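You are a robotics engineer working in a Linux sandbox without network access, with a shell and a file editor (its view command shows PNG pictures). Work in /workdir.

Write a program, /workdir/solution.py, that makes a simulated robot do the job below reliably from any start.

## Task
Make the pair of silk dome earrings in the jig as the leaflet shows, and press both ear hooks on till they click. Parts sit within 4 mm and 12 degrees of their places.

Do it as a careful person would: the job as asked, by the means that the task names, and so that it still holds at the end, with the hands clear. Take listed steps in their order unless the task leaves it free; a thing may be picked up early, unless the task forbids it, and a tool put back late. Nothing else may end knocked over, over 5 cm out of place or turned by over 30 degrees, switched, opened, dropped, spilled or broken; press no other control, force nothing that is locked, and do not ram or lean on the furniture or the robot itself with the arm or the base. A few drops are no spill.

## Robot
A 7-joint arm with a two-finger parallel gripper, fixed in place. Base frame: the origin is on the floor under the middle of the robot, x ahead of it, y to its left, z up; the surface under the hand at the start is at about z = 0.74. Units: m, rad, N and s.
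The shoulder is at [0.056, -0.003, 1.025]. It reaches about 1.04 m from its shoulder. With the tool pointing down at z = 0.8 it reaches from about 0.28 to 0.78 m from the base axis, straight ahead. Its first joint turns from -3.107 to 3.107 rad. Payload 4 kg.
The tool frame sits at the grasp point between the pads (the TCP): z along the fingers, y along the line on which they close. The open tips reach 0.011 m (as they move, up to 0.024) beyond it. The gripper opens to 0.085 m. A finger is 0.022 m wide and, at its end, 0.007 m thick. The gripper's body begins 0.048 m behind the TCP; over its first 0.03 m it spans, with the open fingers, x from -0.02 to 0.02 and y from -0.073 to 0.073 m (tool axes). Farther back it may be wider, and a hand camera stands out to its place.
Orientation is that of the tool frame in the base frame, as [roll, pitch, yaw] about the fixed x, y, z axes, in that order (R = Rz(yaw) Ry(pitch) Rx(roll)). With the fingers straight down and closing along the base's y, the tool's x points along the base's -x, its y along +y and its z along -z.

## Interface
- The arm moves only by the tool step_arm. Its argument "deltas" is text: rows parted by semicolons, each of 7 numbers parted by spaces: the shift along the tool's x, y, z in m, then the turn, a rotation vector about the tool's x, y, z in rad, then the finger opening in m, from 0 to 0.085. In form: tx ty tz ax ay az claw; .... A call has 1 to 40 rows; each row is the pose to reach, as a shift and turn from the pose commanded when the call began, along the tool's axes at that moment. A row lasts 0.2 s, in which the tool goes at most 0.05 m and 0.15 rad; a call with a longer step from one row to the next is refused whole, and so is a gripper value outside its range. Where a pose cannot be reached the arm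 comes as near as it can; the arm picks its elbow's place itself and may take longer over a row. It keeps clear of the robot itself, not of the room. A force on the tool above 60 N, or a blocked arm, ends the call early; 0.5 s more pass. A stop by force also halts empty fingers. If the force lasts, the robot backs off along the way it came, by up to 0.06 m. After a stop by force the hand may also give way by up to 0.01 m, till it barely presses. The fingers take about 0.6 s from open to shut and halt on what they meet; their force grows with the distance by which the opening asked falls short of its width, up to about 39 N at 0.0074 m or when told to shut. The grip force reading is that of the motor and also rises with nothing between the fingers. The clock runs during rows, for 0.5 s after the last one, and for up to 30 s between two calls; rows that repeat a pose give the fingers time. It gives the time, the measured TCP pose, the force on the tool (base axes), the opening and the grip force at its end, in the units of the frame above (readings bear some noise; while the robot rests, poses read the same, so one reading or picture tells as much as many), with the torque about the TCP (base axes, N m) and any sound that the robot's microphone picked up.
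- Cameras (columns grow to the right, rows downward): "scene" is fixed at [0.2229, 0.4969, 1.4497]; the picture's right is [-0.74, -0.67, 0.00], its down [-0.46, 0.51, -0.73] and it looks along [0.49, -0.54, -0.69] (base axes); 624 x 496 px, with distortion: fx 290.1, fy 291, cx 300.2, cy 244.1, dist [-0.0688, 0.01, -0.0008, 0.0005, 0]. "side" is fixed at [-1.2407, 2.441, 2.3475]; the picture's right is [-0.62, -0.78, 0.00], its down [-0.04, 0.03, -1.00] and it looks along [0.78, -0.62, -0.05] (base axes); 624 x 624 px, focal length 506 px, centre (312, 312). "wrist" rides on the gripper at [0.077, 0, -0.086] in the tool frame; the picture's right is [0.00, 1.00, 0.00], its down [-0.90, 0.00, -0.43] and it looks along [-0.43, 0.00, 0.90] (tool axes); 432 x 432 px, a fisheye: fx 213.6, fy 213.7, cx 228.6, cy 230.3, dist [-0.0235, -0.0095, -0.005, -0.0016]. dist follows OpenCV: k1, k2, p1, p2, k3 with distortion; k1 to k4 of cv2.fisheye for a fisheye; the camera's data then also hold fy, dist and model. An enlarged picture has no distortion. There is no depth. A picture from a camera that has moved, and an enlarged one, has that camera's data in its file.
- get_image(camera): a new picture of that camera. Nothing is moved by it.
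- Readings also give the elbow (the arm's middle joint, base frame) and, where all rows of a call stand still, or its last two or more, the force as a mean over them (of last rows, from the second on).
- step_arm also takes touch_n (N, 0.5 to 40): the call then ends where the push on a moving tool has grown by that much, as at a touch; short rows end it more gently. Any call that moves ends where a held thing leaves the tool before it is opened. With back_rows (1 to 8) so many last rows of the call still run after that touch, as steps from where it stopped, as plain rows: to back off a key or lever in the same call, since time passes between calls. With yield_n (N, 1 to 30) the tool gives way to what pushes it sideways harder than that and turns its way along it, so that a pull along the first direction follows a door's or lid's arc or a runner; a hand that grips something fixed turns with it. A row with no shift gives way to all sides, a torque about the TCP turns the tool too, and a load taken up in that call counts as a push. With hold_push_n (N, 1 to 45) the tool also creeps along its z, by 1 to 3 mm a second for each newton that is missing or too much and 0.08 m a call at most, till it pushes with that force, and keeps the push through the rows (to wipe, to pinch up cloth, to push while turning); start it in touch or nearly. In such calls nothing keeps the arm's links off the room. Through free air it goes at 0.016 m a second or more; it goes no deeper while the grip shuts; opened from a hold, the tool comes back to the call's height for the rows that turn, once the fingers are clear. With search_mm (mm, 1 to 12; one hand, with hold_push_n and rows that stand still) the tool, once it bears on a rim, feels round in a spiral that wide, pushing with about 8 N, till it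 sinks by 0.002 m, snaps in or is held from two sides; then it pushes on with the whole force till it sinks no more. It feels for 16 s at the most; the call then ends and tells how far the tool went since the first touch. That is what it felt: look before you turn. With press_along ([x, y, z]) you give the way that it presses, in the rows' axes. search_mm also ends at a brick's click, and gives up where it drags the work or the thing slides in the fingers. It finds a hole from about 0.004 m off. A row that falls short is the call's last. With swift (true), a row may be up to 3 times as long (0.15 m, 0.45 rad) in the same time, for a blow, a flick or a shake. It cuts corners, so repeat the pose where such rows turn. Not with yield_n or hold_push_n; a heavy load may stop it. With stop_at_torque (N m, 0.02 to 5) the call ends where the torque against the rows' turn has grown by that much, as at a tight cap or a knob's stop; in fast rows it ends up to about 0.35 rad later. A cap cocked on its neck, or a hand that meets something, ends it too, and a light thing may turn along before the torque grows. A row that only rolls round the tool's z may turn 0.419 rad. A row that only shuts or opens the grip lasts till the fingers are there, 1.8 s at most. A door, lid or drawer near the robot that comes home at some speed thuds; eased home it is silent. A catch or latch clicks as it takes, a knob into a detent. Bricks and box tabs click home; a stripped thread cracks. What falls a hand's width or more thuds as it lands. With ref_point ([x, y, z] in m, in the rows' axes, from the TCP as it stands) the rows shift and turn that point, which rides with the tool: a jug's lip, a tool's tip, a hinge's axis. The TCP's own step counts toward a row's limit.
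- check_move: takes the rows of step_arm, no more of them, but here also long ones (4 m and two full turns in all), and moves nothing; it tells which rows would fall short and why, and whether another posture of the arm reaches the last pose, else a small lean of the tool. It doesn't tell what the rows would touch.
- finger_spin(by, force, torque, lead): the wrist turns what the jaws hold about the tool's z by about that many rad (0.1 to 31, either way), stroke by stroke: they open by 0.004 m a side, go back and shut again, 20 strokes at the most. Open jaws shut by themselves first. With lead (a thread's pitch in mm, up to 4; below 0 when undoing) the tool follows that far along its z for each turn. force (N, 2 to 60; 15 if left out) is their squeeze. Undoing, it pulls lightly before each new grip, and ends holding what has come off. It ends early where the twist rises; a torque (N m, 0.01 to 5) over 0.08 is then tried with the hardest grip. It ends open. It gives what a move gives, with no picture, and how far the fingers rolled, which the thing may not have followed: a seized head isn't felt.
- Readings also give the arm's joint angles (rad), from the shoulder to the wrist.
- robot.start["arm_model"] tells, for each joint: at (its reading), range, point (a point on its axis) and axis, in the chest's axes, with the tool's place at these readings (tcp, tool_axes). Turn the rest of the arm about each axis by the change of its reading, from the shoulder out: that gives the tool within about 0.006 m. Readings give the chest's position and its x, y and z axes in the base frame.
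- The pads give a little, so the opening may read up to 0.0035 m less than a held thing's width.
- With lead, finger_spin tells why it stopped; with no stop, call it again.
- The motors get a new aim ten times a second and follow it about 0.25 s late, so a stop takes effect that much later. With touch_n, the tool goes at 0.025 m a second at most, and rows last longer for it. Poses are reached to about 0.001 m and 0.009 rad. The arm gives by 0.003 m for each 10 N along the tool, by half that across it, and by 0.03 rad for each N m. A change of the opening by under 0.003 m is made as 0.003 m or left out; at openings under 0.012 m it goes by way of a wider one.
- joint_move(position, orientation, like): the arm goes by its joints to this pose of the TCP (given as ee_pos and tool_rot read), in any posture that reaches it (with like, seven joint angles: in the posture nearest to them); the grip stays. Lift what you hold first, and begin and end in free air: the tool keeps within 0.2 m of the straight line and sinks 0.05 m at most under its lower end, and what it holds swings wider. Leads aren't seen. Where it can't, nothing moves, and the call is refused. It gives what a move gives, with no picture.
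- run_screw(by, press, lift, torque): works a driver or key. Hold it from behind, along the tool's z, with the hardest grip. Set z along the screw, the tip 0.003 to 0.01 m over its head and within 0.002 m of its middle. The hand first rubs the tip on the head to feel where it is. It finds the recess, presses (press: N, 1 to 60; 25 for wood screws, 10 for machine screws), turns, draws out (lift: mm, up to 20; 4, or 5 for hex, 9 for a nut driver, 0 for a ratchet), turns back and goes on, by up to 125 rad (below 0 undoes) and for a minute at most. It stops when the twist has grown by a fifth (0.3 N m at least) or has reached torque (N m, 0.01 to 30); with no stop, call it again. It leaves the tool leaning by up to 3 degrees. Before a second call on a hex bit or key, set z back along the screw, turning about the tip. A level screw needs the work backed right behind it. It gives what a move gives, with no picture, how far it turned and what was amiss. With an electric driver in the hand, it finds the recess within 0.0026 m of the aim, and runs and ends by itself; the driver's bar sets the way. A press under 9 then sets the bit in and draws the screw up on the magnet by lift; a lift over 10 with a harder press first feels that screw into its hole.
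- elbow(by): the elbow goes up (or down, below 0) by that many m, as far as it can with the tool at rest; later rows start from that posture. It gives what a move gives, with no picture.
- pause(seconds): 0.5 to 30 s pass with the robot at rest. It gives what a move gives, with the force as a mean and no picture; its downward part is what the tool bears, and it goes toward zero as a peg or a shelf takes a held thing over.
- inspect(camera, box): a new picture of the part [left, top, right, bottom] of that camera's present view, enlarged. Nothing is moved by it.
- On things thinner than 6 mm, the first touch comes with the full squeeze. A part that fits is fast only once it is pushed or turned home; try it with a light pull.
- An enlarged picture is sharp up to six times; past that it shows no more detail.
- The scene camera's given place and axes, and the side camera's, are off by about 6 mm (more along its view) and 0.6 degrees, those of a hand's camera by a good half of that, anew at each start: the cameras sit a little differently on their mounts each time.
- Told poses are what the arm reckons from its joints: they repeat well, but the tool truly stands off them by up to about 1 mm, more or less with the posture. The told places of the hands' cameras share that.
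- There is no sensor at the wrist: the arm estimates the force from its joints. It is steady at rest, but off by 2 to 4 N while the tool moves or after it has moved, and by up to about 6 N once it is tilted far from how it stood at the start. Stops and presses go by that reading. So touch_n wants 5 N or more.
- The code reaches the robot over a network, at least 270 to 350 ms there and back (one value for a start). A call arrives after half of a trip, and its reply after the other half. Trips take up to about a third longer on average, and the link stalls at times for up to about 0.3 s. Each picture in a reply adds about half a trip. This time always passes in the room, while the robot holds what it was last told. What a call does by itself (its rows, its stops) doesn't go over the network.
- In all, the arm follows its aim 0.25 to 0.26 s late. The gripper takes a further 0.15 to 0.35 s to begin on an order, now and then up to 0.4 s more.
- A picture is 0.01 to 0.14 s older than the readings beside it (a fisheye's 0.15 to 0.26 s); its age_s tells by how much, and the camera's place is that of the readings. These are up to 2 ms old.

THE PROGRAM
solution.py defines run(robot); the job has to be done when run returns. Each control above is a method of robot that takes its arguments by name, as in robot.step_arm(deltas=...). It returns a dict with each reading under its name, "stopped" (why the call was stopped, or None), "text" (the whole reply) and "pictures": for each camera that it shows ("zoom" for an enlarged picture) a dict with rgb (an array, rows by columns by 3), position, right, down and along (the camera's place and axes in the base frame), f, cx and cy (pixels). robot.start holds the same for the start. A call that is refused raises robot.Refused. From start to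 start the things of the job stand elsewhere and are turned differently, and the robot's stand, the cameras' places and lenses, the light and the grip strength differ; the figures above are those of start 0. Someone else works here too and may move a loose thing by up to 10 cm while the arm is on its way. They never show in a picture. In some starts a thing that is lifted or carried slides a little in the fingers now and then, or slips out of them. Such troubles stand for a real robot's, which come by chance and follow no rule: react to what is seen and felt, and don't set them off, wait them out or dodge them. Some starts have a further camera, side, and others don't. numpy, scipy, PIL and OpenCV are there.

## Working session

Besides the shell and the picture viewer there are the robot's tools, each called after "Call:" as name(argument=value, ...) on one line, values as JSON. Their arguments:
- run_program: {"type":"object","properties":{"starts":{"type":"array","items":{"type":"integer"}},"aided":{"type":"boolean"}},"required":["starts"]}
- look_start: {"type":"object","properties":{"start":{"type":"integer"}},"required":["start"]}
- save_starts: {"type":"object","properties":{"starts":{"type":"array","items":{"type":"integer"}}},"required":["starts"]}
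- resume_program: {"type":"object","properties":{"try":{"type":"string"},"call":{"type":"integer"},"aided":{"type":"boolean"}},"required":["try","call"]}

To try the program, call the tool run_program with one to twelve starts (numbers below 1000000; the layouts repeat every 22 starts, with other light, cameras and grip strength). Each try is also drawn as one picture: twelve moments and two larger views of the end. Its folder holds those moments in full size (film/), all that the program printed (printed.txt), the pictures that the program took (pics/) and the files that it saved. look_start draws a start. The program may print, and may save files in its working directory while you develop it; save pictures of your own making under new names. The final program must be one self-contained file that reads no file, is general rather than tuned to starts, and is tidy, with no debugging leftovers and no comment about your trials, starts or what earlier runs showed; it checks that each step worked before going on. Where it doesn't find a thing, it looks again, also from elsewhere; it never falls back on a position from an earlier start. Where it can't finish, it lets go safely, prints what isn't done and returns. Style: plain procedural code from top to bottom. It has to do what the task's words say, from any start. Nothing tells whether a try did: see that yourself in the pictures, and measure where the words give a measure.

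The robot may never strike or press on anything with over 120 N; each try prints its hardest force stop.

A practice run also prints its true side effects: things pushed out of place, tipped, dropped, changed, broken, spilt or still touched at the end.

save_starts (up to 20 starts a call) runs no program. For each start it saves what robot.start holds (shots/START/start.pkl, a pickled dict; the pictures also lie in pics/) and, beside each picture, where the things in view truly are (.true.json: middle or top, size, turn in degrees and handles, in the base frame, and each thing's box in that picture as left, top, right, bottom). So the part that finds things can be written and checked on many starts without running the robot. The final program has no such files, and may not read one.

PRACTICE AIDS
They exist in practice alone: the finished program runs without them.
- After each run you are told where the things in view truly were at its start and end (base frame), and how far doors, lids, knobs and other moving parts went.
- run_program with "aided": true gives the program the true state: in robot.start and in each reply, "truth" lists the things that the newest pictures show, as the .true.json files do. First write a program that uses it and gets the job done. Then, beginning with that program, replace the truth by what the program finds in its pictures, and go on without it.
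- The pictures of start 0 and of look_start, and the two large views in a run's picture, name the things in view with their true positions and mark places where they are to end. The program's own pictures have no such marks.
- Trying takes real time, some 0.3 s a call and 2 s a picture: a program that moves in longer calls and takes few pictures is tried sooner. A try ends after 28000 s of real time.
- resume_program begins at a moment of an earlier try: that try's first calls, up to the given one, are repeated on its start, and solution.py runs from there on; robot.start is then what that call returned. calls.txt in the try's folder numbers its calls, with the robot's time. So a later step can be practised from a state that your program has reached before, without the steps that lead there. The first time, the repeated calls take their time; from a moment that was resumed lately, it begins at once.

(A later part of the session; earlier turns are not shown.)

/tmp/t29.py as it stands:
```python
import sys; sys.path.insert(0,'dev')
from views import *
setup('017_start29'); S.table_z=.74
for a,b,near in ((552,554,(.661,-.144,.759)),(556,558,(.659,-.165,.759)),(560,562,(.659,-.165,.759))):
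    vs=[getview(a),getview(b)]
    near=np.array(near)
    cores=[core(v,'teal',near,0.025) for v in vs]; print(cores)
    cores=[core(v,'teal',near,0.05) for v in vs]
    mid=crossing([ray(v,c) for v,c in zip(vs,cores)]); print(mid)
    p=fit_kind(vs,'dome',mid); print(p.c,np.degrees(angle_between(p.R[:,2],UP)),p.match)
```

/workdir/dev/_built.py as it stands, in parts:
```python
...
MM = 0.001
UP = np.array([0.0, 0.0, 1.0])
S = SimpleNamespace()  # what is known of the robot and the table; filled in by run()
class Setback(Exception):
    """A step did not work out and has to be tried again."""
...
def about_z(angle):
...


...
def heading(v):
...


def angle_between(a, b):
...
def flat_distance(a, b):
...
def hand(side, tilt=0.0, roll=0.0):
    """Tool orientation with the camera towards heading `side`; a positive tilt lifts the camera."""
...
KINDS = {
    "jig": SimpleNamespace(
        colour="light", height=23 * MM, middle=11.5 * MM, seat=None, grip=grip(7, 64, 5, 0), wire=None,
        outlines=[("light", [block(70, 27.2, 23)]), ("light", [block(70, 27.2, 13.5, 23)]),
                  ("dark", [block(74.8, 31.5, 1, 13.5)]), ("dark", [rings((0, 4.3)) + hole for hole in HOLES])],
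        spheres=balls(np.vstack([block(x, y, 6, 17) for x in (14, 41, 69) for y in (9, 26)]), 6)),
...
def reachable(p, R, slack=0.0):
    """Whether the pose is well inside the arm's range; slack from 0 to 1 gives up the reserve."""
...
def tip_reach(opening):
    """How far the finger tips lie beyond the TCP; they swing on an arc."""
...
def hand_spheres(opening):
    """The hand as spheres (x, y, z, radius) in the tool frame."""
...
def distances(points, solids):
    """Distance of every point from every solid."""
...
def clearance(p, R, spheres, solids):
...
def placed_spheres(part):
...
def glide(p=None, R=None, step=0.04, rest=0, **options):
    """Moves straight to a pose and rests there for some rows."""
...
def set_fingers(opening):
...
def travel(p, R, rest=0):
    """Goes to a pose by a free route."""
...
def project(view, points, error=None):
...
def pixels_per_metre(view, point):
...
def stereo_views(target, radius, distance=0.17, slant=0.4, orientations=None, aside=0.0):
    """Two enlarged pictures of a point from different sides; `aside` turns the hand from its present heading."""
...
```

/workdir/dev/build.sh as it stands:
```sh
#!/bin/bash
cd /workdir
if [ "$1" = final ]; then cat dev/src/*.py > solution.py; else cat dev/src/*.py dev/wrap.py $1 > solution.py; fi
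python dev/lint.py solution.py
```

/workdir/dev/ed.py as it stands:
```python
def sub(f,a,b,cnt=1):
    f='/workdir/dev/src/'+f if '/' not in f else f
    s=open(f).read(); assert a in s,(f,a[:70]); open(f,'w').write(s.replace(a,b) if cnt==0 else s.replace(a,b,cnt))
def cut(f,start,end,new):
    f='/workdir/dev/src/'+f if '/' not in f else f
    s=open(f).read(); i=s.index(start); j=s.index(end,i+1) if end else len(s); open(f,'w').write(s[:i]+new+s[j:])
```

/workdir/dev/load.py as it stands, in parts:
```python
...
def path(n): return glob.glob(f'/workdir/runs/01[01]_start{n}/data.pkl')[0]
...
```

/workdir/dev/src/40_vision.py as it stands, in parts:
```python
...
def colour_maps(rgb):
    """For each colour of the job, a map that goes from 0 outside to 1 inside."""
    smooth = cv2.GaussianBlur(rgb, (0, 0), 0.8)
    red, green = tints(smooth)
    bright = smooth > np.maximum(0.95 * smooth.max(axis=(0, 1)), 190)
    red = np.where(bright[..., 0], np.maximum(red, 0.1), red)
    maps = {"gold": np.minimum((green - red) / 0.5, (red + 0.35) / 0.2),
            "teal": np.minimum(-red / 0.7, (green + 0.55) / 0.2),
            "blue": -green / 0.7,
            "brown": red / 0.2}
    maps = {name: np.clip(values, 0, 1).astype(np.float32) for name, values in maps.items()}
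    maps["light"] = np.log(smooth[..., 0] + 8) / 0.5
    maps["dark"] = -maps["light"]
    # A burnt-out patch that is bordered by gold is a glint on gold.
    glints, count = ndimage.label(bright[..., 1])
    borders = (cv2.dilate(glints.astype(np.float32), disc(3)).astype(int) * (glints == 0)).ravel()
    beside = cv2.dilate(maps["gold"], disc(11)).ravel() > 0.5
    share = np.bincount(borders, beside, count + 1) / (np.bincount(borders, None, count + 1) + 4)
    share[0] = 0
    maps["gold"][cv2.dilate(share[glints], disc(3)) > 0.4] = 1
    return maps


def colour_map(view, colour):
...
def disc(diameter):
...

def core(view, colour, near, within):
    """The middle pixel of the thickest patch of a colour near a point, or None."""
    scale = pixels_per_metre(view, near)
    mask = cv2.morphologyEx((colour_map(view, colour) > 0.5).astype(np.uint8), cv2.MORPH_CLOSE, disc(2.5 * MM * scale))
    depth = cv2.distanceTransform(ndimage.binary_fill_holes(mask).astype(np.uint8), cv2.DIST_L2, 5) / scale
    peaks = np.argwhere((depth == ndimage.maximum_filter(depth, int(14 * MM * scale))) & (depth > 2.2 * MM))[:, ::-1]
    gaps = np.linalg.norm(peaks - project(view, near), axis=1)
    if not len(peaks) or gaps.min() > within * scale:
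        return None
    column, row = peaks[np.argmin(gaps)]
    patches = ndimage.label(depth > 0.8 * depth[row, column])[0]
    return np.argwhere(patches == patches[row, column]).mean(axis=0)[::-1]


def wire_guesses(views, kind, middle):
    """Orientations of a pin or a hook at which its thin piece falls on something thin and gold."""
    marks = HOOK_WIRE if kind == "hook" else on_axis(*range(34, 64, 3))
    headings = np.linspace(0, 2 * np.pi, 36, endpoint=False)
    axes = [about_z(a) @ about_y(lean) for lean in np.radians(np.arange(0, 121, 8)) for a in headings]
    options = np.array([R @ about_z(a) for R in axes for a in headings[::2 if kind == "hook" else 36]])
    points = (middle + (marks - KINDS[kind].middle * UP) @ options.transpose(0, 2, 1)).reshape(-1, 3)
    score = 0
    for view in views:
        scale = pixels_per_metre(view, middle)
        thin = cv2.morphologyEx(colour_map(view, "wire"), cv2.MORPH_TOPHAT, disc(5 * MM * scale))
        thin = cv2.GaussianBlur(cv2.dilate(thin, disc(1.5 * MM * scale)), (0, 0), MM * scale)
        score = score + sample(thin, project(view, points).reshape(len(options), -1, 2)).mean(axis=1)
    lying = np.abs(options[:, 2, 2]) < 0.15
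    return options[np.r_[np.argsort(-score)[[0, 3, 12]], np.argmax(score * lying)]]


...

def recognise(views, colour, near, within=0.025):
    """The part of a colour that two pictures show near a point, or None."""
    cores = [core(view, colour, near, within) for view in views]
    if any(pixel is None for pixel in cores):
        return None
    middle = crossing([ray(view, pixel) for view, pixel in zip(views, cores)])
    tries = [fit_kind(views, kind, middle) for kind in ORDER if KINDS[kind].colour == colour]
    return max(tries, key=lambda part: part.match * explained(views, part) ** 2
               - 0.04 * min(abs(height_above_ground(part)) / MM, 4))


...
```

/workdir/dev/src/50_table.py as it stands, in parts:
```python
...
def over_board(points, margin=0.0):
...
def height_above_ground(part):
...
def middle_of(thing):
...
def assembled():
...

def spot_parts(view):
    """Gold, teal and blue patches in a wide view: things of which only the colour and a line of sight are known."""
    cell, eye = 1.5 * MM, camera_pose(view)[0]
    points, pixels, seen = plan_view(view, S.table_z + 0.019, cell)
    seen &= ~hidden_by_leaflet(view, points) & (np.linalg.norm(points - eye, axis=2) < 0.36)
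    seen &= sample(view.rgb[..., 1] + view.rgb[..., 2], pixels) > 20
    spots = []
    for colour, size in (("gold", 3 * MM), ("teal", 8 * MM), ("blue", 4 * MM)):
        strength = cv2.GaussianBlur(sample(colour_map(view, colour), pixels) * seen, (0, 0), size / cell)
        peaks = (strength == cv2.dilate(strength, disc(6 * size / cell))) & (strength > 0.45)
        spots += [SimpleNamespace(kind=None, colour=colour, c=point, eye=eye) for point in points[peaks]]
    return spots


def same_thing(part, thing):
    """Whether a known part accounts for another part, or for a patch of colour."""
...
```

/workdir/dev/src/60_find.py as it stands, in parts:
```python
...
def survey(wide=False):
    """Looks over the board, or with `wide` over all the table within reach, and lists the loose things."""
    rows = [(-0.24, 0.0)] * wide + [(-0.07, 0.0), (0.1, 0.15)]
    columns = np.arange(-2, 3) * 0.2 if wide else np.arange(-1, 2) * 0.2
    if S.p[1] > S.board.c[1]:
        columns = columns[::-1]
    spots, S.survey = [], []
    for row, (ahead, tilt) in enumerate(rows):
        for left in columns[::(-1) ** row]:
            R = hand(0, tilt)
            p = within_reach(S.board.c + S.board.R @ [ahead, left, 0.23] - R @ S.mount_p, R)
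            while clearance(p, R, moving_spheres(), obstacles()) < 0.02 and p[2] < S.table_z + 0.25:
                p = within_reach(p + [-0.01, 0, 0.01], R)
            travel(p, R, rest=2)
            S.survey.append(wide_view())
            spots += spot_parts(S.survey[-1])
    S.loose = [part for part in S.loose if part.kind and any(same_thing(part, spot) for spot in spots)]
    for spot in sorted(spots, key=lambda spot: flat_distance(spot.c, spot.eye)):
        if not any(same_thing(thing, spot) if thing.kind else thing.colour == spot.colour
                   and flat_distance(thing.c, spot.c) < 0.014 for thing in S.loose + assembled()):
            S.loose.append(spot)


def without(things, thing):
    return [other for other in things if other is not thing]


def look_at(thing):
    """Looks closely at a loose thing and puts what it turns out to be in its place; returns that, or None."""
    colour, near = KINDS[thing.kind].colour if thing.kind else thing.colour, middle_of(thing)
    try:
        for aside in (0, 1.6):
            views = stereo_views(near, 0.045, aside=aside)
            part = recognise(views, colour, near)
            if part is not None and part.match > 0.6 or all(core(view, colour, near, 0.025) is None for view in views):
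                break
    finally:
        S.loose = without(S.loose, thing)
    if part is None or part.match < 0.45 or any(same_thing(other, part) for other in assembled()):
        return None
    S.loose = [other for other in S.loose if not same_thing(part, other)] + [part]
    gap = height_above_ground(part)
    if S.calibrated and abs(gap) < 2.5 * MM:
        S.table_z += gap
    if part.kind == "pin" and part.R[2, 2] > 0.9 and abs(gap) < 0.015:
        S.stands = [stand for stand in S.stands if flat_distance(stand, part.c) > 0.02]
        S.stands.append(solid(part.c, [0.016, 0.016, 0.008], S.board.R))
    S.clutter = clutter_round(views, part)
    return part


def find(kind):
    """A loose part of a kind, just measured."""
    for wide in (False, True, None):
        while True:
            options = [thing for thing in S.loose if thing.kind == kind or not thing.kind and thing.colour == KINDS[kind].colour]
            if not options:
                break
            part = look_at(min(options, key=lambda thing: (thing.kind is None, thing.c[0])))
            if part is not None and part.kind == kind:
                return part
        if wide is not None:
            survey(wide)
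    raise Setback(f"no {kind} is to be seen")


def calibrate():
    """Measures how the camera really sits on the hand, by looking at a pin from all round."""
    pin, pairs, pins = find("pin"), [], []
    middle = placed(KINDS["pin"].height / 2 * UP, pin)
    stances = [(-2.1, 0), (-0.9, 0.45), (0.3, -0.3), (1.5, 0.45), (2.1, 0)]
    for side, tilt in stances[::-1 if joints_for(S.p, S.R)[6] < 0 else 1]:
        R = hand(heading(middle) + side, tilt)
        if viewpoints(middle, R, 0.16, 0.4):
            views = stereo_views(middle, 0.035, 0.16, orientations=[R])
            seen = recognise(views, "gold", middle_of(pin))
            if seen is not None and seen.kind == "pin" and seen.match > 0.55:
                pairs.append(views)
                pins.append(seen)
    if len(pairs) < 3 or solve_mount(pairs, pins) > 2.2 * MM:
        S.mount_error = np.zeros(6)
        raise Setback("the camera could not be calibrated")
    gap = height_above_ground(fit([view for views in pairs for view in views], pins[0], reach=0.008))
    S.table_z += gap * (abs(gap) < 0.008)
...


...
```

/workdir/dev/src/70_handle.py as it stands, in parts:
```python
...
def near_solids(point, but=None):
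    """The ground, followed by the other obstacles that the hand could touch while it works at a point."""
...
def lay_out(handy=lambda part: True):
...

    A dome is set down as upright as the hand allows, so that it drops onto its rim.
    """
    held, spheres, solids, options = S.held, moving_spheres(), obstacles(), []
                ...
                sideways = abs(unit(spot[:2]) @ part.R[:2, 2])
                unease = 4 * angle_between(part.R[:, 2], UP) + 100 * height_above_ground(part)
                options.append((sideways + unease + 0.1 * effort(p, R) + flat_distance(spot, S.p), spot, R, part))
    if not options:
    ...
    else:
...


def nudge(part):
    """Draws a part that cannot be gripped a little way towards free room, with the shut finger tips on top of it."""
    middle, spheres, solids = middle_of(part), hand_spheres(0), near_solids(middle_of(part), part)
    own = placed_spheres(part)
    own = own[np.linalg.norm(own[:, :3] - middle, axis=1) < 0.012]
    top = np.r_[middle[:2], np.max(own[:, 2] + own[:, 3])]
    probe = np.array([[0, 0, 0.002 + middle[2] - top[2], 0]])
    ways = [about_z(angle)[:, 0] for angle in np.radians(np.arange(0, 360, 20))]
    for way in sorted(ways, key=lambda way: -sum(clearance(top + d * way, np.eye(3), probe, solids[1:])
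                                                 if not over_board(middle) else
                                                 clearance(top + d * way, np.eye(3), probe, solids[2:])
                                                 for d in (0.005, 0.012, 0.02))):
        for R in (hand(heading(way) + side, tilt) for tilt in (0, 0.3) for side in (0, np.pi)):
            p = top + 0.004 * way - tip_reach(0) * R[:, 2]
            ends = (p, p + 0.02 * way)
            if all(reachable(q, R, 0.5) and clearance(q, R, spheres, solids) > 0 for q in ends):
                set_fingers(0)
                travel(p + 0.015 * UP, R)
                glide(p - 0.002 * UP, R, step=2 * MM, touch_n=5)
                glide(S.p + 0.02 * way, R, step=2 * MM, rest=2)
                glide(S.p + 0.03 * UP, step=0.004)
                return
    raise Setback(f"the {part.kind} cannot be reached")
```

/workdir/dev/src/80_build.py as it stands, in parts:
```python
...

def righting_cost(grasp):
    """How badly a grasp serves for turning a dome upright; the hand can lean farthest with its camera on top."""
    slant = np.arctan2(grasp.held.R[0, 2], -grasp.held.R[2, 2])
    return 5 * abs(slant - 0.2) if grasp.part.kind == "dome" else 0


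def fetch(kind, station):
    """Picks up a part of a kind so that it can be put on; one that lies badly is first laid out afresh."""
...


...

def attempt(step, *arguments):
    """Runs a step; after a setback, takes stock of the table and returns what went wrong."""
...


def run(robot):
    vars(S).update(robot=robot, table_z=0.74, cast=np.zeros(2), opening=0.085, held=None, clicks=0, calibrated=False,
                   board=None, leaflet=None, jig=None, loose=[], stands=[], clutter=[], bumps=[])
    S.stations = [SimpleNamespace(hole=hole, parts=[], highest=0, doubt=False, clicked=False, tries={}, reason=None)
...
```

```bash
cd /workdir; cat > /tmp/e1.py <<'E'
import sys; sys.path.insert(0,'dev')
from ed import *
sub('40_vision.py','''    maps = {"gold": np.minimum((green - red) / 0.5, (red + 0.35) / 0.2),
            "teal": np.minimum(-red / 0.7, (green + 0.55) / 0.2),''','''    shaded = np.log((smooth[..., 1] + 1.5) / (smooth[..., 0] + 1.5)) * (smooth[..., 1] < 10)
    maps = {"gold": np.minimum((green - red) / 0.5, (red + 0.35) / 0.2),
            "teal": np.minimum(np.maximum(-red, shaded) / 0.7, (green + 0.55) / 0.2),''')
cut('40_vision.py','def core(','def wire_guesses','''def core(view, colour, near):
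    """The middle pixel of the thickest patch of a colour near a point, or None."""
    scale = pixels_per_metre(view, near)
    mask = cv2.morphologyEx(np.uint8(colour_map(view, colour) > 0.5), cv2.MORPH_CLOSE, disc(2.5 * MM * scale))
    depth = cv2.distanceTransform(np.uint8(ndimage.binary_fill_holes(mask)), cv2.DIST_L2, 5) / scale
    peaks = np.argwhere((depth == ndimage.maximum_filter(depth, int(14 * MM * scale))) & (depth > 2.2 * MM))[:, ::-1]
    gaps = np.linalg.norm(peaks - project(view, near), axis=1)
    if not len(peaks) or gaps.min() > 0.05 * scale:
        return None
    column, row = peaks[np.argmin(gaps)]
    patches = ndimage.label(depth > 0.8 * depth[row, column])[0]
    return np.argwhere(patches == patches[row, column]).mean(axis=0)[::-1]


''')
sub('40_vision.py','def recognise(views, colour, near, within=0.025):','def recognise(views, colour, near):')
sub('40_vision.py','core(view, colour, near, within) for view','core(view, colour, near) for view')
cut('60_find.py','def look_at(','    S.loose = [other for other in S.loose if not same_thing(part','''def look_at(thing):
    """Looks closely at a loose thing and puts what it turns out to be in its place; returns that, or None."""
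    colour, near = KINDS[thing.kind].colour if thing.kind else thing.colour, middle_of(thing)
    try:
        for aside in (0, 1.6):
            views = stereo_views(near, 0.045, aside=aside)
            part = recognise(views, colour, near)
            if part is not None and part.match > 0.6:
                if np.linalg.norm(middle_of(part) - near) < 0.025:
                    break
                near = middle_of(part)
            elif all(core(view, colour, near) is None for view in views):
                break
    finally:
        S.loose = [other for other in S.loose if other is not thing]
    if part is None or part.match < 0.45 or any(same_thing(other, part) for other in assembled()):
        return None
''')
cut('60_find.py','def without(','def look_at(','')
cut('60_find.py','def find(','def calibrate(','''def find(kind):
    """A loose part of a kind, just measured. What has fallen on the jig comes first, then what lies nearest."""
    def rank(thing):
        return S.jig is None or flat_distance(thing.c, S.jig.c) > 0.075, thing.kind is None, thing.c[0]

    for wide in (False, True, None):
        while options := [thing for thing in S.loose
                          if thing.kind == kind or not thing.kind and thing.colour == KINDS[kind].colour]:
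            part = look_at(min(options, key=rank))
            if part is not None and part.kind == kind:
                return part
        if wide is not None:
            survey(wide)
    raise Setback(f"no {kind} is to be seen")


''')
sub('60_find.py','spots += spot_parts(S.survey[-1])','spots += spot_parts(S.survey[-1], 0.3 if wide else 0.45)')
sub('50_table.py','def spot_parts(view):','def spot_parts(view, least):')
sub('50_table.py','(strength > 0.45)','(strength > least)')
sub('70_handle.py','''    A dome is set down as upright as the hand allows, so that it drops onto its rim.
''','''    A fallen dome is set down so upright that it drops onto its rim, or else, as a first stage, on its side.
''')
sub('70_handle.py','''                unease = 4 * angle_between(part.R[:, 2], UP) + 100 * height_above_ground(part)
''','''                tilt = angle_between(part.R[:, 2], UP)
                unease = 4 * min(tilt, 1.15 + abs(tilt - 2.2)) + 100 * height_above_ground(part)
''')
cut('80_build.py','def righting_cost','def fetch','''def righting_cost(grasp):
    """How badly a grasp serves for turning a dome upright from its side; the hand leans farthest camera up."""
    slant = np.arctan2(grasp.held.R[0, 2], -grasp.held.R[2, 2])
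    return 5 * abs(slant - 0.2) if grasp.part.kind == "dome" and grasp.part.R[2, 2] > -0.95 else 0


''')
cut('80_build.py','def attempt(','def run(','''def failure(step, *arguments):
    """Runs a step and returns what went wrong, or None."""
    try:
        step(*arguments)
    except (Setback, S.robot.Refused) as setback:
        return str(setback)
    return None


def attempt(step, *arguments):
    """Runs a step; after a setback, frees the hand, takes stock of the table and returns what went wrong."""
    reason = failure(step, *arguments)
    if reason and S.board is not None:
        for _ in range(3):
            if not failure(back_off):
                break
        if S.wire_way is not None:
            failure(locate_jig)
        failure(survey)
    return reason


''')
sub('80_build.py','board=None, leaflet=None, jig=None, loose=[]','board=None, leaflet=None, jig=None, wire_way=None, loose=[]')
cut('70_handle.py','def nudge(',None,'''def nudge(part):
    """Draws a part that cannot be gripped a little way towards free room, with the shut finger tips on top of it."""
    middle, spheres, solids = middle_of(part), hand_spheres(0), near_solids(middle_of(part), part)
    own = placed_spheres(part)
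    own = own[np.linalg.norm(own[:, :3] - middle, axis=1) < 0.012]
    top = np.r_[middle[:2], np.max(own[:, 2] + own[:, 3])]
    walls = solids[1 + over_board(middle):]

    def room(way):
        return distances(middle + np.outer([0.005, 0.012, 0.02], way), walls).min(axis=0, initial=1).sum()

    for way in sorted((about_z(angle)[:, 0] for angle in np.radians(np.arange(0, 360, 20))), key=room, reverse=True):
        for R in (hand(heading(way) + side, tilt) for tilt in (0, 0.3) for side in (0, np.pi)):
            p = top + 0.004 * way - tip_reach(0) * R[:, 2]
            if all(reachable(q, R, 0.5) and clearance(q, R, spheres, solids) > 0 for q in (p, p + 0.02 * way)):
                set_fingers(0)
                travel(p + 0.015 * UP, R)
                glide(p - 0.002 * UP, R, step=2 * MM, touch_n=5)
                glide(S.p + 0.02 * way, R, step=2 * MM, rest=2)
                glide(S.p + 0.03 * UP, step=0.004)
                return
    raise Setback(f"the {part.kind} cannot be reached")

''')
E
python /tmp/e1.py; grep -n "without(\|recognise(\|core(" dev/src/*.py dev/*.py | grep -v _built; sed -i 's/core(v,.teal.,near,0.0[0-9]*)/core(v,"teal",near)/' /tmp/t29.py; sed -i 's/(.659,-.165,.759)/(.659,-.1065,.759)/g' /tmp/t29.py; python /tmp/t29.py; dev/build.sh
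```

```text
dev/src/40_vision.py:186:def core(view, colour, near):
dev/src/40_vision.py:239:def recognise(views, colour, near):
dev/src/40_vision.py:241:    cores = [core(view, colour, near) for view in views]
dev/src/60_find.py:57:            part = recognise(views, colour, near)
dev/src/60_find.py:62:            elif all(core(view, colour, near) is None for view in views):
dev/src/60_find.py:104:            seen = recognise(views, "gold", middle_of(pin))
dev/calib_all.py:7:    pins=[recognise(vs,'gold',D['calpin']) for vs in pairs]
dev/calib_all.py:11:    print('    ',[(lambda p:(p.c+p.R[:,2]*KINDS[p.kind].height/2-t['centre'])*1000)(recognise(vs,colour_of(t['name']),np.array(t['centre']),0.1)) for t,vs in D['looks'] if 'bead' in t['name'] or 'pin' in t['name']])
dev/profile.py:13:        p=recognise(vs,KINDS[kind].colour,np.array(t['centre']))
dev/profile.py:30:def score(x):
dev/profile.py:35:best=score(x); print(kind,len(items),best)
dev/profile.py:41:                y=x.copy(); y[i]+=sg*step*(0.2 if kind=='dome' and i==2 else 1); s=score(y)
dev/t_plan.py:19:            p=recognise(vs,colour_of(t['name']),np.array(t['centre'])); out+=[(p,clutter_round(vs,p),t)] if p else []
dev/t_plan.py:41:            S.loose=without(S.loose,p)
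dev/t_rec.py:16:        p=recognise(vs,colour_of(t['name']),np.array(t['centre']))
[array([319.806, 307.8  ]), array([350.697, 310.893])]
[ 0.653 -0.133  0.793]
[ 0.654 -0.134  0.794] 151.63014163540632 0.7267941208405466
[array([186.057, 315.18 ]), array([156.86 , 315.489])]
[ 0.653 -0.133  0.794]
[ 0.654 -0.134  0.794] 150.88162845489958 0.7362444596517806
[array([203.931, 233.777]), array([146.354, 230.347])]
[ 0.652 -0.132  0.793]
[ 0.653 -0.133  0.794] 151.575581647711 0.8245197279956151
unused globals: []
dups set() lines 1925
```

```bash
cd /workdir; dev/build.sh dev/x_drop.py
```

```text
unused globals: []
dups {'put_on'} lines 1951
```

Call:
run_program(starts=[44,45,46,47,92,49,50,51,52,53,54,55], aided=true)

```text
start 44: the program ran to its end; ended at 2024 s after 1150 calls; force stops 0; side effects: none; picture: runs/018_start44/film.png
truly, at the start (base frame, m): earring jig middle [0.557, -0.009, 0.761], turned 22.0 degrees; pearl drop pin middle [0.6, 0.11, 0.783], turned -90.0 degrees; silk dome middle [0.787, -0.206, 0.761], turned -74.0 degrees; stone spacer middle [0.757, 0.19, 0.755], turned 70.0 degrees; silk bead middle [0.772, -0.058, 0.758], turned 173.0 degrees; pearl drop pin middle [0.6, -0.16, 0.783], turned -90.0 degrees; silk dome middle [0.777, -0.115, 0.761], turned 40.0 degrees; silk bead middle [0.686, -0.15, 0.758], turned -19.0 degrees; ear hook middle [0.71, 0.083, 0.757], turned 119.0 degrees; earring board middle [0.685, -0.025, 0.749], turned -90.0 degrees
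truly, at the end (base frame, m): earring jig middle [0.493, -0.004, 0.751], turned 90.0 degrees; pearl drop pin middle [0.493, -0.044, 0.784], turned -79.0 degrees; silk dome middle [0.493, -0.044, 0.775], turned -73.0 degrees; stone spacer middle [0.757, 0.19, 0.755], turned 70.0 degrees; silk bead middle [0.772, -0.058, 0.758], turned 173.0 degrees; pearl drop pin middle [0.493, 0.036, 0.784], turned -80.0 degrees; silk dome middle [0.5, 0.184, 0.75], turned 6.0 degrees; stone spacer middle [0.721, -0.104, 0.755], turned -145.0 degrees; silk bead middle [0.686, -0.15, 0.758], turned -19.0 degrees; ear hook middle [0.71, 0.083, 0.757], turned 119.0 degrees; earring board middle [0.685, -0.025, 0.749], turned -90.0 degrees
CAPPED
t=2024 calls=1150 cpu=95 [2, 1] 79:the pin slipped out; 109:the pin is not in its place; 163:the pin slipped out; 193:the pin is not in its place; 259:the pin slipped out; 388:the dome slipped out; 414:the dome is not in its place; 444:the fingers did not close on the dome; 557:the dome cannot be gripped the right way; 798:the dome cannot be gripped the right way; 911:the dome cannot be gripped the right way; 1029:the dome cannot be gripped the right way; 1143:the dome cannot be gripped the right way

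start 45: the program ran to its end; ended at 2021 s after 1150 calls; force stops 0; side effects: none; picture: runs/018_start45/film.png
truly, at the start (base frame, m): earring jig middle [0.523, -0.005, 0.762], turned -179.0 degrees; pearl drop pin middle [0.55, 0.16, 0.783], turned -90.0 degrees; silk dome middle [0.725, -0.076, 0.761], turned 9.0 degrees; silk bead middle [0.615, 0.186, 0.758], turned 8.0 degrees; pearl drop pin middle [0.55, -0.11, 0.783], turned -90.0 degrees; silk dome middle [0.644, 0.104, 0.761], turned -129.0 degrees; silk bead middle [0.709, -0.134, 0.758], turned -42.0 degrees; ear hook middle [0.676, 0.01, 0.757], turned 163.0 degrees; ear hook middle [0.755, 0.019, 0.75], turned -90.0 degrees
truly, at the end (base frame, m): earring jig middle [0.447, -0.015, 0.751], turned -90.0 degrees; silk dome middle [0.446, -0.055, 0.775], turned -24.0 degrees; stone spacer middle [0.447, 0.025, 0.789], turned -157.0 degrees; silk bead middle [0.447, -0.055, 0.8], turned -154.0 degrees; silk dome middle [0.447, 0.025, 0.775], turned -158.0 degrees; stone spacer middle [0.446, -0.055, 0.789], turned -31.0 degrees; silk bead middle [0.447, 0.024, 0.8], turned -40.0 degrees; ear hook middle [0.446, -0.056, 0.822], turned -90.0 degrees; ear hook middle [0.447, 0.024, 0.822], turned -91.0 degrees; earring board middle [0.635, 0.025, 0.749], turned -90.0 degrees; earring leaflet middle [0.907, 0.037, 0.873], turned -86.0 degrees
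CAPPED
t=2020 calls=1150 cpu=92 [5, 5] 191:the dome slipped out; 217:the dome is not in its place; 331:the dome cannot be gripped the right way; 448:the dome cannot be gripped the right way; 667:the dome cannot be gripped the right way; 862:the bead slipped out; 888:the bead is not in its place; 988:the hook slipped out; 1014:the hook is not in its place

start 46: the program ran to its end; ended at 2104 s after 1066 calls; force stops 0; side effects: none; picture: runs/018_start46/film.png
truly, at the start (base frame, m): earring jig middle [0.515, 0.113, 0.762], turned 145.0 degrees; pearl drop pin middle [0.55, 0.21, 0.783], turned -90.0 degrees; silk dome middle [0.671, 0.258, 0.761], turned -96.0 degrees; stone spacer middle [0.723, -0.048, 0.755], turned 155.0 degrees; silk bead middle [0.748, 0.159, 0.758], turned 95.0 degrees; pearl drop pin middle [0.55, -0.06, 0.783], turned -90.0 degrees; silk dome middle [0.671, 0.036, 0.761], turned 32.0 degrees; stone spacer middle [0.733, 0.067, 0.755], turned -44.0 degrees; silk bead middle [0.608, -0.002, 0.758], turned -134.0 degrees; ear hook middle [0.697, 0.213, 0.757], turned 60.0 degrees; ear hook middle [0.754, -0.131, 0.757], turned 115.0 degrees; earring board middle [0.635, 0.075, 0.749], turned -90.0 degrees
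truly, at the end (base frame, m): earring jig middle [0.446, 0.096, 0.751], turned 90.0 degrees; pearl drop pin middle [0.503, 0.128, 0.744], turned 163.0 degrees; silk dome middle [0.671, 0.258, 0.761], turned -96.0 degrees; stone spacer middle [0.723, -0.048, 0.755], turned 155.0 degrees; silk bead middle [0.748, 0.159, 0.758], turned 95.0 degrees; pearl drop pin middle [0.55, -0.06, 0.783], turned -90.0 degrees; silk dome middle [0.671, 0.036, 0.761], turned 32.0 degrees; stone spacer middle [0.733, 0.067, 0.755], turned -44.0 degrees; silk bead middle [0.608, -0.002, 0.758], turned -134.0 degrees; ear hook middle [0.697, 0.213, 0.757], turned 60.0 degrees; ear hook middle [0.754, -0.131, 0.757], turned 115.0 degrees; earring board middle [0.635, 0.075, 0.749], turned -90.0 degrees; earring leaflet middle [0.888, 0.07, 0.873], turned -91.0 degrees
CAPPED
t=2104 calls=1066 cpu=148 [0, 0] 87:the pin slipped out; 117:the pin is not in its place; 184:the pin cannot be gripped the right way; 247:the pin cannot be gripped the right way; 310:the pin cannot be gripped the right way; 373:the pin cannot be gripped the right way; 436:the pin cannot be gripped the right way; 499:the pin cannot be gripped the right way; 562:the pin cannot be gripped the right way; 625:the pin cannot be gripped the right way; 688:the pin cannot be gripped the right way; 751:the pin cannot be gripped the right way; 814:the pin cannot be gripped the right way; 877:the pin cannot be gripped the right way; 940

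start 47: the program ran to its end; ended at 2044 s after 1150 calls; force stops 0; side effects: none; picture: runs/018_start47/film.png
truly, at the start (base frame, m): earring jig middle [0.556, -0.033, 0.761], turned -126.0 degrees; pearl drop pin middle [0.6, 0.11, 0.783], turned -90.0 degrees; silk dome middle [0.744, 0.189, 0.761], turned -85.0 degrees; silk bead middle [0.795, 0.189, 0.758], turned -172.0 degrees; silk dome middle [0.71, -0.015, 0.761], turned -113.0 degrees
truly, at the end (base frame, m): earring jig middle [0.494, -0.025, 0.751], turned -90.0 degrees; silk dome middle [0.494, 0.015, 0.775], turned -91.0 degrees; stone spacer middle [0.494, 0.015, 0.789], turned -94.0 degrees; silk bead middle [0.494, 0.015, 0.8], turned -171.0 degrees; silk dome middle [0.494, -0.064, 0.775], turned 99.0 degrees; stone spacer middle [0.493, -0.064, 0.789], turned -99.0 degrees; silk bead middle [0.494, -0.064, 0.8], turned -177.0 degrees; ear hook middle [0.494, -0.066, 0.822], turned -91.0 degrees; ear hook middle [0.494, 0.014, 0.824], turned -70.0 degrees; earring board middle [0.685, -0.025, 0.749], turned -90.0 degrees
CAPPED
t=2044 calls=1150 cpu=108 [5, 5] 79:the pin slipped out; 109:the pin is not in its place; 139:the fingers did not close on the pin; 280:the dome slipped out; 306:the dome is not in its place; 423:the dome cannot be gripped the right way; 539:the dome cannot be gripped the right way; 652:the dome cannot be gripped the right way; 739:the fingers did not close on the dome; 858:the spacer slipped out; 884:the spacer is not in its place

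start 92: the program ran to its end; ended at 1491 s after 841 calls; force stops 0; side effects: none; picture: runs/018_start92/film.png
truly, at the start (base frame, m): earring jig middle [0.49, 0.043, 0.762], turned -121.0 degrees; pearl drop pin middle [0.5, 0.21, 0.783], turned -90.0 degrees; silk dome middle [0.664, 0.147, 0.761], turned -26.0 degrees; stone spacer middle [0.659, 0.247, 0.755], turned 176.0 degrees; silk bead middle [0.66, -0.047, 0.758], turned 103.0 degrees; pearl drop pin middle [0.5, -0.06, 0.783], turned -90.0 degrees; silk dome middle [0.687, -0.126, 0.761], turned -43.0 degrees; stone spacer middle [0.657, 0.014, 0.755], turned -150.0 degrees; silk bead middle [0.614, -0.125, 0.758], turned 114.0 degrees; ear hook middle [0.564, -0.068, 0.757], turned -140.0 degrees; ear hook middle [0.612, 0.151, 0.757], turned -125.0 degrees; earring board middle [0.585, 0.075, 0.749], turned -90.0 degrees
truly, at the end (base frame, m): earring jig middle [0.396, 0.036, 0.751], turned -90.0 degrees; silk dome middle [0.396, -0.004, 0.775], turned -145.0 degrees; stone spacer middle [0.396, 0.076, 0.789], turned -156.0 degrees; silk bead middle [0.397, 0.076, 0.8], turned 115.0 degrees; silk dome middle [0.396, 0.076, 0.775], turned -30.0 degrees; stone spacer middle [0.396, -0.004, 0.789], turned -157.0 degrees; silk bead middle [0.396, -0.004, 0.8], turned -69.0 degrees; ear hook middle [0.396, 0.074, 0.822], turned -90.0 degrees; ear hook middle [0.396, -0.005, 0.822], turned -92.0 degrees; earring board middle [0.585, 0.076, 0.749], turned -90.0 degrees; earring leaflet middle [0.87, 0.039, 0.873], turned -91.0 degrees
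t=1490 calls=841 cpu=73 [5, 5] 144:the dome slipped out; 170:the dome is not in its place; 285:the dome cannot be gripped the right way; 526:the bead was jammed and has to be gripped anew; 568:the bead slipped out; 594:the bead is not in its place; 692:the hook slipped out; 718:the hook is not in its place

start 49: the program ran to its end; ended at 1666 s after 901 calls; force stops 0; side effects: none; picture: runs/018_start49/film.png
truly, at the start (base frame, m): earring jig middle [0.537, -0.103, 0.762], turned 50.0 degrees; pearl drop pin middle [0.55, 0.06, 0.783], turned -90.0 degrees; silk dome middle [0.732, 0.001, 0.761], turned -119.0 degrees; stone spacer middle [0.612, 0.045, 0.755], turned -3.0 degrees; silk bead middle [0.729, -0.079, 0.758], turned -103.0 degrees; pearl drop pin middle [0.55, -0.21, 0.783], turned -90.0 degrees; silk dome middle [0.674, -0.292, 0.761], turned -56.0 degrees; silk bead middle [0.743, -0.201, 0.758], turned 129.0 degrees; ear hook middle [0.736, 0.101, 0.757], turned 74.0 degrees; ear hook middle [0.68, -0.096, 0.757], turned -29.0 degrees; earring board middle [0.635, -0.075, 0.749], turned -90.0 degrees
truly, at the end (base frame, m): earring jig middle [0.445, -0.094, 0.751], turned 90.0 degrees; silk dome middle [0.444, -0.054, 0.775], turned -98.0 degrees; stone spacer middle [0.443, -0.054, 0.789], turned 59.0 degrees; silk bead middle [0.444, -0.134, 0.8], turned -103.0 degrees; silk dome middle [0.445, -0.134, 0.775], turned 135.0 degrees; silk bead middle [0.443, -0.054, 0.8], turned 135.0 degrees; ear hook middle [0.444, -0.055, 0.822], turned -89.0 degrees; ear hook middle [0.445, -0.135, 0.822], turned -88.0 degrees; earring board middle [0.635, -0.075, 0.749], turned -90.0 degrees
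t=1665 calls=901 cpu=81 [5, 5] 151:the dome slipped out; 177:the dome is not in its place; 296:the dome cannot be gripped the right way; 410:the dome cannot be gripped the right way; 547:the spacer slipped out; 573:the spacer is not in its place; 735:the hook slipped out; 761:the hook is not in its place

start 50: the program ran to its end; ended at 2009 s after 1087 calls; force stops 0; side effects: none; picture: runs/018_start50/film.png
truly, at the start (base frame, m): earring jig middle [0.59, 0.022, 0.762], turned 17.0 degrees; pearl drop pin middle [0.6, 0.16, 0.783], turned -90.0 degrees; silk dome middle [0.66, 0.162, 0.761], turned 130.0 degrees; silk bead middle [0.723, 0.231, 0.758], turned 3.0 degrees; pearl drop pin middle [0.6, -0.11, 0.783], turned -90.0 degrees; silk dome middle [0.713, -0.017, 0.761], turned -111.0 degrees; silk bead middle [0.737, -0.172, 0.758], turned -159.0 degrees; earring board middle [0.685, 0.025, 0.749], turned -90.0 degrees
truly, at the end (base frame, m): earring jig middle [0.494, 0.023, 0.751], turned 90.0 degrees; silk dome middle [0.494, -0.017, 0.775], turned -68.0 degrees; stone spacer middle [0.494, 0.063, 0.789], turned -180.0 degrees; silk bead middle [0.494, -0.016, 0.8], turned -120.0 degrees; silk dome middle [0.494, 0.063, 0.775], turned -95.0 degrees; stone spacer middle [0.494, -0.018, 0.789], turned -173.0 degrees; silk bead middle [0.494, 0.063, 0.8], turned -121.0 degrees; ear hook middle [0.494, 0.062, 0.822], turned -89.0 degrees; ear hook middle [0.494, -0.018, 0.822], turned -89.0 degrees; earring board middle [0.685, 0.025, 0.749], turned -90.0 degrees
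t=2008 calls=1087 cpu=102 [5, 5] 143:the dome slipped out; 169:the dome is not in its place; 282:the dome cannot be gripped the right way; 395:the dome cannot be gripped the right way; 509:the dome cannot be gripped the right way; 746:the bead slipped out; 772:the bead is not in its place; 917:the hook slipped out; 943:the hook is not in its place

start 51: the program ran to its end; ended at 1959 s after 1150 calls; force stops 0; side effects: none; picture: runs/018_start51/film.png
truly, at the start (base frame, m): earring jig middle [0.633, -0.091, 0.762], turned 87.0 degrees; pearl drop pin middle [0.6, 0.06, 0.783], turned -90.0 degrees; silk dome middle [0.759, 0.123, 0.761], turned 91.0 degrees; stone spacer middle [0.667, 0.076, 0.755], turned -126.0 degrees; silk bead middle [0.745, -0.065, 0.758], turned 174.0 degrees; pearl drop pin middle [0.6, -0.21, 0.783], turned -90.0 degrees; silk dome middle [0.703, -0.172, 0.761], turned 83.0 degrees; silk bead middle [0.778, -0.087, 0.758], turned 96.0 degrees; ear hook middle [0.752, -0.134, 0.757], turned -19.0 degrees; ear hook middle [0.817, -0.142, 0.754], turned -135.0 degrees; earring board middle [0.685, -0.075, 0.749], turned -90.0 degrees
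truly, at the end (base frame, m): earring jig middle [0.633, -0.091, 0.762], turned 87.0 degrees; pearl drop pin middle [0.631, -0.131, 0.795], turned 7.0 degrees; silk dome middle [0.631, -0.131, 0.786], turned 85.0 degrees; stone spacer middle [0.631, -0.13, 0.8], turned -167.0 degrees; silk bead middle [0.747, -0.111, 0.76], turned -159.0 degrees; pearl drop pin middle [0.635, -0.051, 0.795], turned -75.0 degrees; silk dome middle [0.635, -0.051, 0.786], turned 163.0 degrees; stone spacer middle [0.635, -0.05, 0.8], turned 46.0 degrees; silk bead middle [0.778, -0.087, 0.758], turned 96.0 degrees; ear hook middle [0.752, -0.134, 0.757], turned -19.0 degrees; ear hook middle [0.817, -0.142, 0.754], turned -135.0 degrees; earring board middle [0.685, -0.075, 0.749], turned -90.0 degrees; earring leaflet middle [0.948, -0.079, 0.873], turned -87.0 degrees
CAPPED
t=1958 calls=1150 cpu=102 [3, 3] 127:the dome slipped out; 153:the dome is not in its place; 229:the fingers did not close on the dome; 349:the dome cannot be gripped the right way; 455:the dome is not seen in the fingers; 619:the dome cannot be gripped the right way; 784:the dome cannot be gripped the right way; 909:the dome cannot be gripped the right way; 1106:the bead slipped out; 1132:the bead is not in its place

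start 52: the program ran to its end; ended at 1255 s after 707 calls; force stops 0; side effects: none; picture: runs/018_start52/film.png
truly, at the start (base frame, m): earring jig middle [0.511, 0.052, 0.761], turned 85.0 degrees; pearl drop pin middle [0.55, 0.16, 0.783], turned -90.0 degrees; silk dome middle [0.63, -0.025, 0.761], turned 174.0 degrees; stone spacer middle [0.61, -0.101, 0.755], turned -78.0 degrees; silk bead middle [0.685, 0.132, 0.758], turned 115.0 degrees; pearl drop pin middle [0.55, -0.11, 0.783], turned -90.0 degrees; silk dome middle [0.697, -0.141, 0.761], turned 89.0 degrees; stone spacer middle [0.697, 0.002, 0.755], turned -139.0 degrees; silk bead middle [0.723, -0.096, 0.758], turned -19.0 degrees; ear hook middle [0.731, 0.139, 0.757], turned 5.0 degrees; ear hook middle [0.769, -0.131, 0.748], turned 39.0 degrees; earring board middle [0.635, 0.025, 0.749], turned -90.0 degrees
truly, at the end (base frame, m): earring jig middle [0.472, 0.047, 0.751], turned 89.0 degrees; silk dome middle [0.471, 0.007, 0.775], turned 121.0 degrees; silk bead middle [0.471, 0.006, 0.8], turned 109.0 degrees; silk dome middle [0.472, 0.086, 0.775], turned 87.0 degrees; stone spacer middle [0.472, 0.086, 0.789], turned -138.0 degrees; silk bead middle [0.473, 0.086, 0.8], turned -20.0 degrees; ear hook middle [0.471, 0.005, 0.822], turned -91.0 degrees; ear hook middle [0.472, 0.085, 0.822], turned -90.0 degrees; earring board middle [0.635, 0.025, 0.749], turned -90.0 degrees
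t=1254 calls=707 cpu=62 [5, 5] 53:the jig slipped out; 93:the pin slipped out; 123:the pin is not in its place; 239:the dome slipped out; 265:the dome is not in its place; 382:the spacer slipped out; 408:the spacer is not in its place; 595:the hook slipped out

start 53: the program ran to its end; ended at 2035 s after 1150 calls; force stops 0; side effects: none; picture: runs/018_start53/film.png
truly, at the start (base frame, m): earring jig middle [0.569, -0.195, 0.762], turned -180.0 degrees; pearl drop pin middle [0.6, 0.01, 0.783], turned -90.0 degrees; silk dome middle [0.8, -0.217, 0.761], turned -81.0 degrees; silk bead middle [0.74, -0.031, 0.758], turned 57.0 degrees; pearl drop pin middle [0.6, -0.26, 0.783], turned -90.0 degrees; silk dome middle [0.786, -0.067, 0.761], turned 90.0 degrees; silk bead middle [0.701, -0.181, 0.758], turned -29.0 degrees; ear hook middle [0.771, 0.05, 0.757], turned -77.0 degrees; ear hook middle [0.666, -0.111, 0.757], turned -14.0 degrees; earring board middle [0.685, -0.125, 0.749], turned -90.0 degrees
truly, at the end (base frame, m): earring jig middle [0.488, -0.043, 0.751], turned 92.0 degrees; silk dome middle [0.487, -0.003, 0.775], turned -163.0 degrees; stone spacer middle [0.489, -0.082, 0.789], turned 115.0 degrees; silk bead middle [0.489, -0.082, 0.8], turned 53.0 degrees; silk dome middle [0.489, -0.083, 0.775], turned 62.0 degrees; stone spacer middle [0.486, -0.003, 0.789], turned -144.0 degrees; silk bead middle [0.486, -0.003, 0.8], turned -19.0 degrees; ear hook middle [0.771, 0.05, 0.757], turned -77.0 degrees; ear hook middle [0.543, -0.006, 0.748], turned 77.0 degrees; earring board middle [0.685, -0.125, 0.749], turned -90.0 degrees; earring leaflet middle [0.963, -0.097, 0.873], turned -93.0 degrees
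CAPPED
t=2035 calls=1150 cpu=104 [4, 4] 154:the dome slipped out; 180:the dome is not in its place; 297:the dome cannot be gripped the right way; 418:the dome cannot be gripped the right way; 534:the dome cannot be gripped the right way; 572:the dome slipped out; 598:the dome is not in its place; 786:the dome cannot be gripped the right way; 915:the spacer slipped out; 941:the spacer is not in its place; 1101:the hook slipped out; 1127:the hook is not in its place

start 54: the program ran to its end; ended at 1952 s after 1150 calls; force stops 0; side effects: none; picture: runs/018_start54/film.png
truly, at the start (base frame, m): earring jig middle [0.719, -0.293, 0.76], turned -2.0 degrees; pearl drop pin middle [0.55, 0.11, 0.783], turned -90.0 degrees; silk dome middle [0.7, -0.181, 0.761], turned 167.0 degrees; silk bead middle [0.685, 0.029, 0.758], turned 32.0 degrees; pearl drop pin middle [0.55, -0.16, 0.783], turned -90.0 degrees; silk dome middle [0.665, -0.096, 0.761], turned -76.0 degrees; silk bead middle [0.739, -0.035, 0.758], turned 103.0 degrees; ear hook middle [0.672, -0.049, 0.757], turned -111.0 degrees
truly, at the end (base frame, m): earring jig middle [0.445, -0.104, 0.751], turned 90.0 degrees; pearl drop pin middle [0.445, -0.144, 0.784], turned 114.0 degrees; silk dome middle [0.445, -0.144, 0.775], turned -169.0 degrees; silk bead middle [0.685, 0.029, 0.758], turned 32.0 degrees; silk dome middle [0.436, 0.064, 0.75], turned -62.0 degrees; silk bead middle [0.739, -0.035, 0.758], turned 103.0 degrees; ear hook middle [0.672, -0.049, 0.757], turned -111.0 degrees; ear hook middle [0.733, -0.099, 0.757], turned -78.0 degrees; earring board middle [0.635, -0.025, 0.749], turned -90.0 degrees
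CAPPED
t=1952 calls=1150 cpu=98 [2, 1] 83:the pin slipped out; 113:the pin is not in its place; 219:the dome slipped out; 245:the dome is not in its place; 368:the dome cannot be gripped the right way; 554:the fingers did not close on the dome; 673:the dome cannot be gripped the right way; 842:the dome cannot be gripped the right way; 1002:the dome cannot be gripped the right way

start 55: the program ran to its end; ended at 1389 s after 756 calls; force stops 0; side effects: none; picture: runs/018_start55/film.png
truly, at the start (base frame, m): earring jig middle [0.533, 0.077, 0.762], turned -176.0 degrees; pearl drop pin middle [0.55, 0.16, 0.783], turned -90.0 degrees; silk dome middle [0.674, 0.127, 0.761], turned -109.0 degrees; silk bead middle [0.713, 0.048, 0.758], turned 174.0 degrees; pearl drop pin middle [0.55, -0.11, 0.783], turned -90.0 degrees; silk dome middle [0.748, -0.047, 0.761], turned -28.0 degrees; silk bead middle [0.774, 0.058, 0.748], turned 95.0 degrees; ear hook middle [0.667, -0.095, 0.757], turned -140.0 degrees; ear hook middle [0.718, -0.118, 0.757], turned 141.0 degrees
truly, at the end (base frame, m): earring jig middle [0.444, 0.086, 0.751], turned -90.0 degrees; silk dome middle [0.443, 0.046, 0.775], turned 13.0 degrees; silk bead middle [0.444, 0.047, 0.8], turned 172.0 degrees; silk dome middle [0.444, 0.126, 0.775], turned -20.0 degrees; stone spacer middle [0.443, 0.126, 0.789], turned 60.0 degrees; silk bead middle [0.444, 0.126, 0.8], turned 67.0 degrees; ear hook middle [0.443, 0.045, 0.822], turned -90.0 degrees; ear hook middle [0.444, 0.125, 0.822], turned -90.0 degrees; earring board middle [0.635, 0.025, 0.749], turned -90.0 degrees
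t=1389 calls=756 cpu=70 [5, 5] 83:the pin slipped out; 113:the pin is not in its place; 309:the dome slipped out; 335:the dome is not in its place; 433:the spacer slipped out; 459:the spacer is not in its place; 646:the hook slipped out
```

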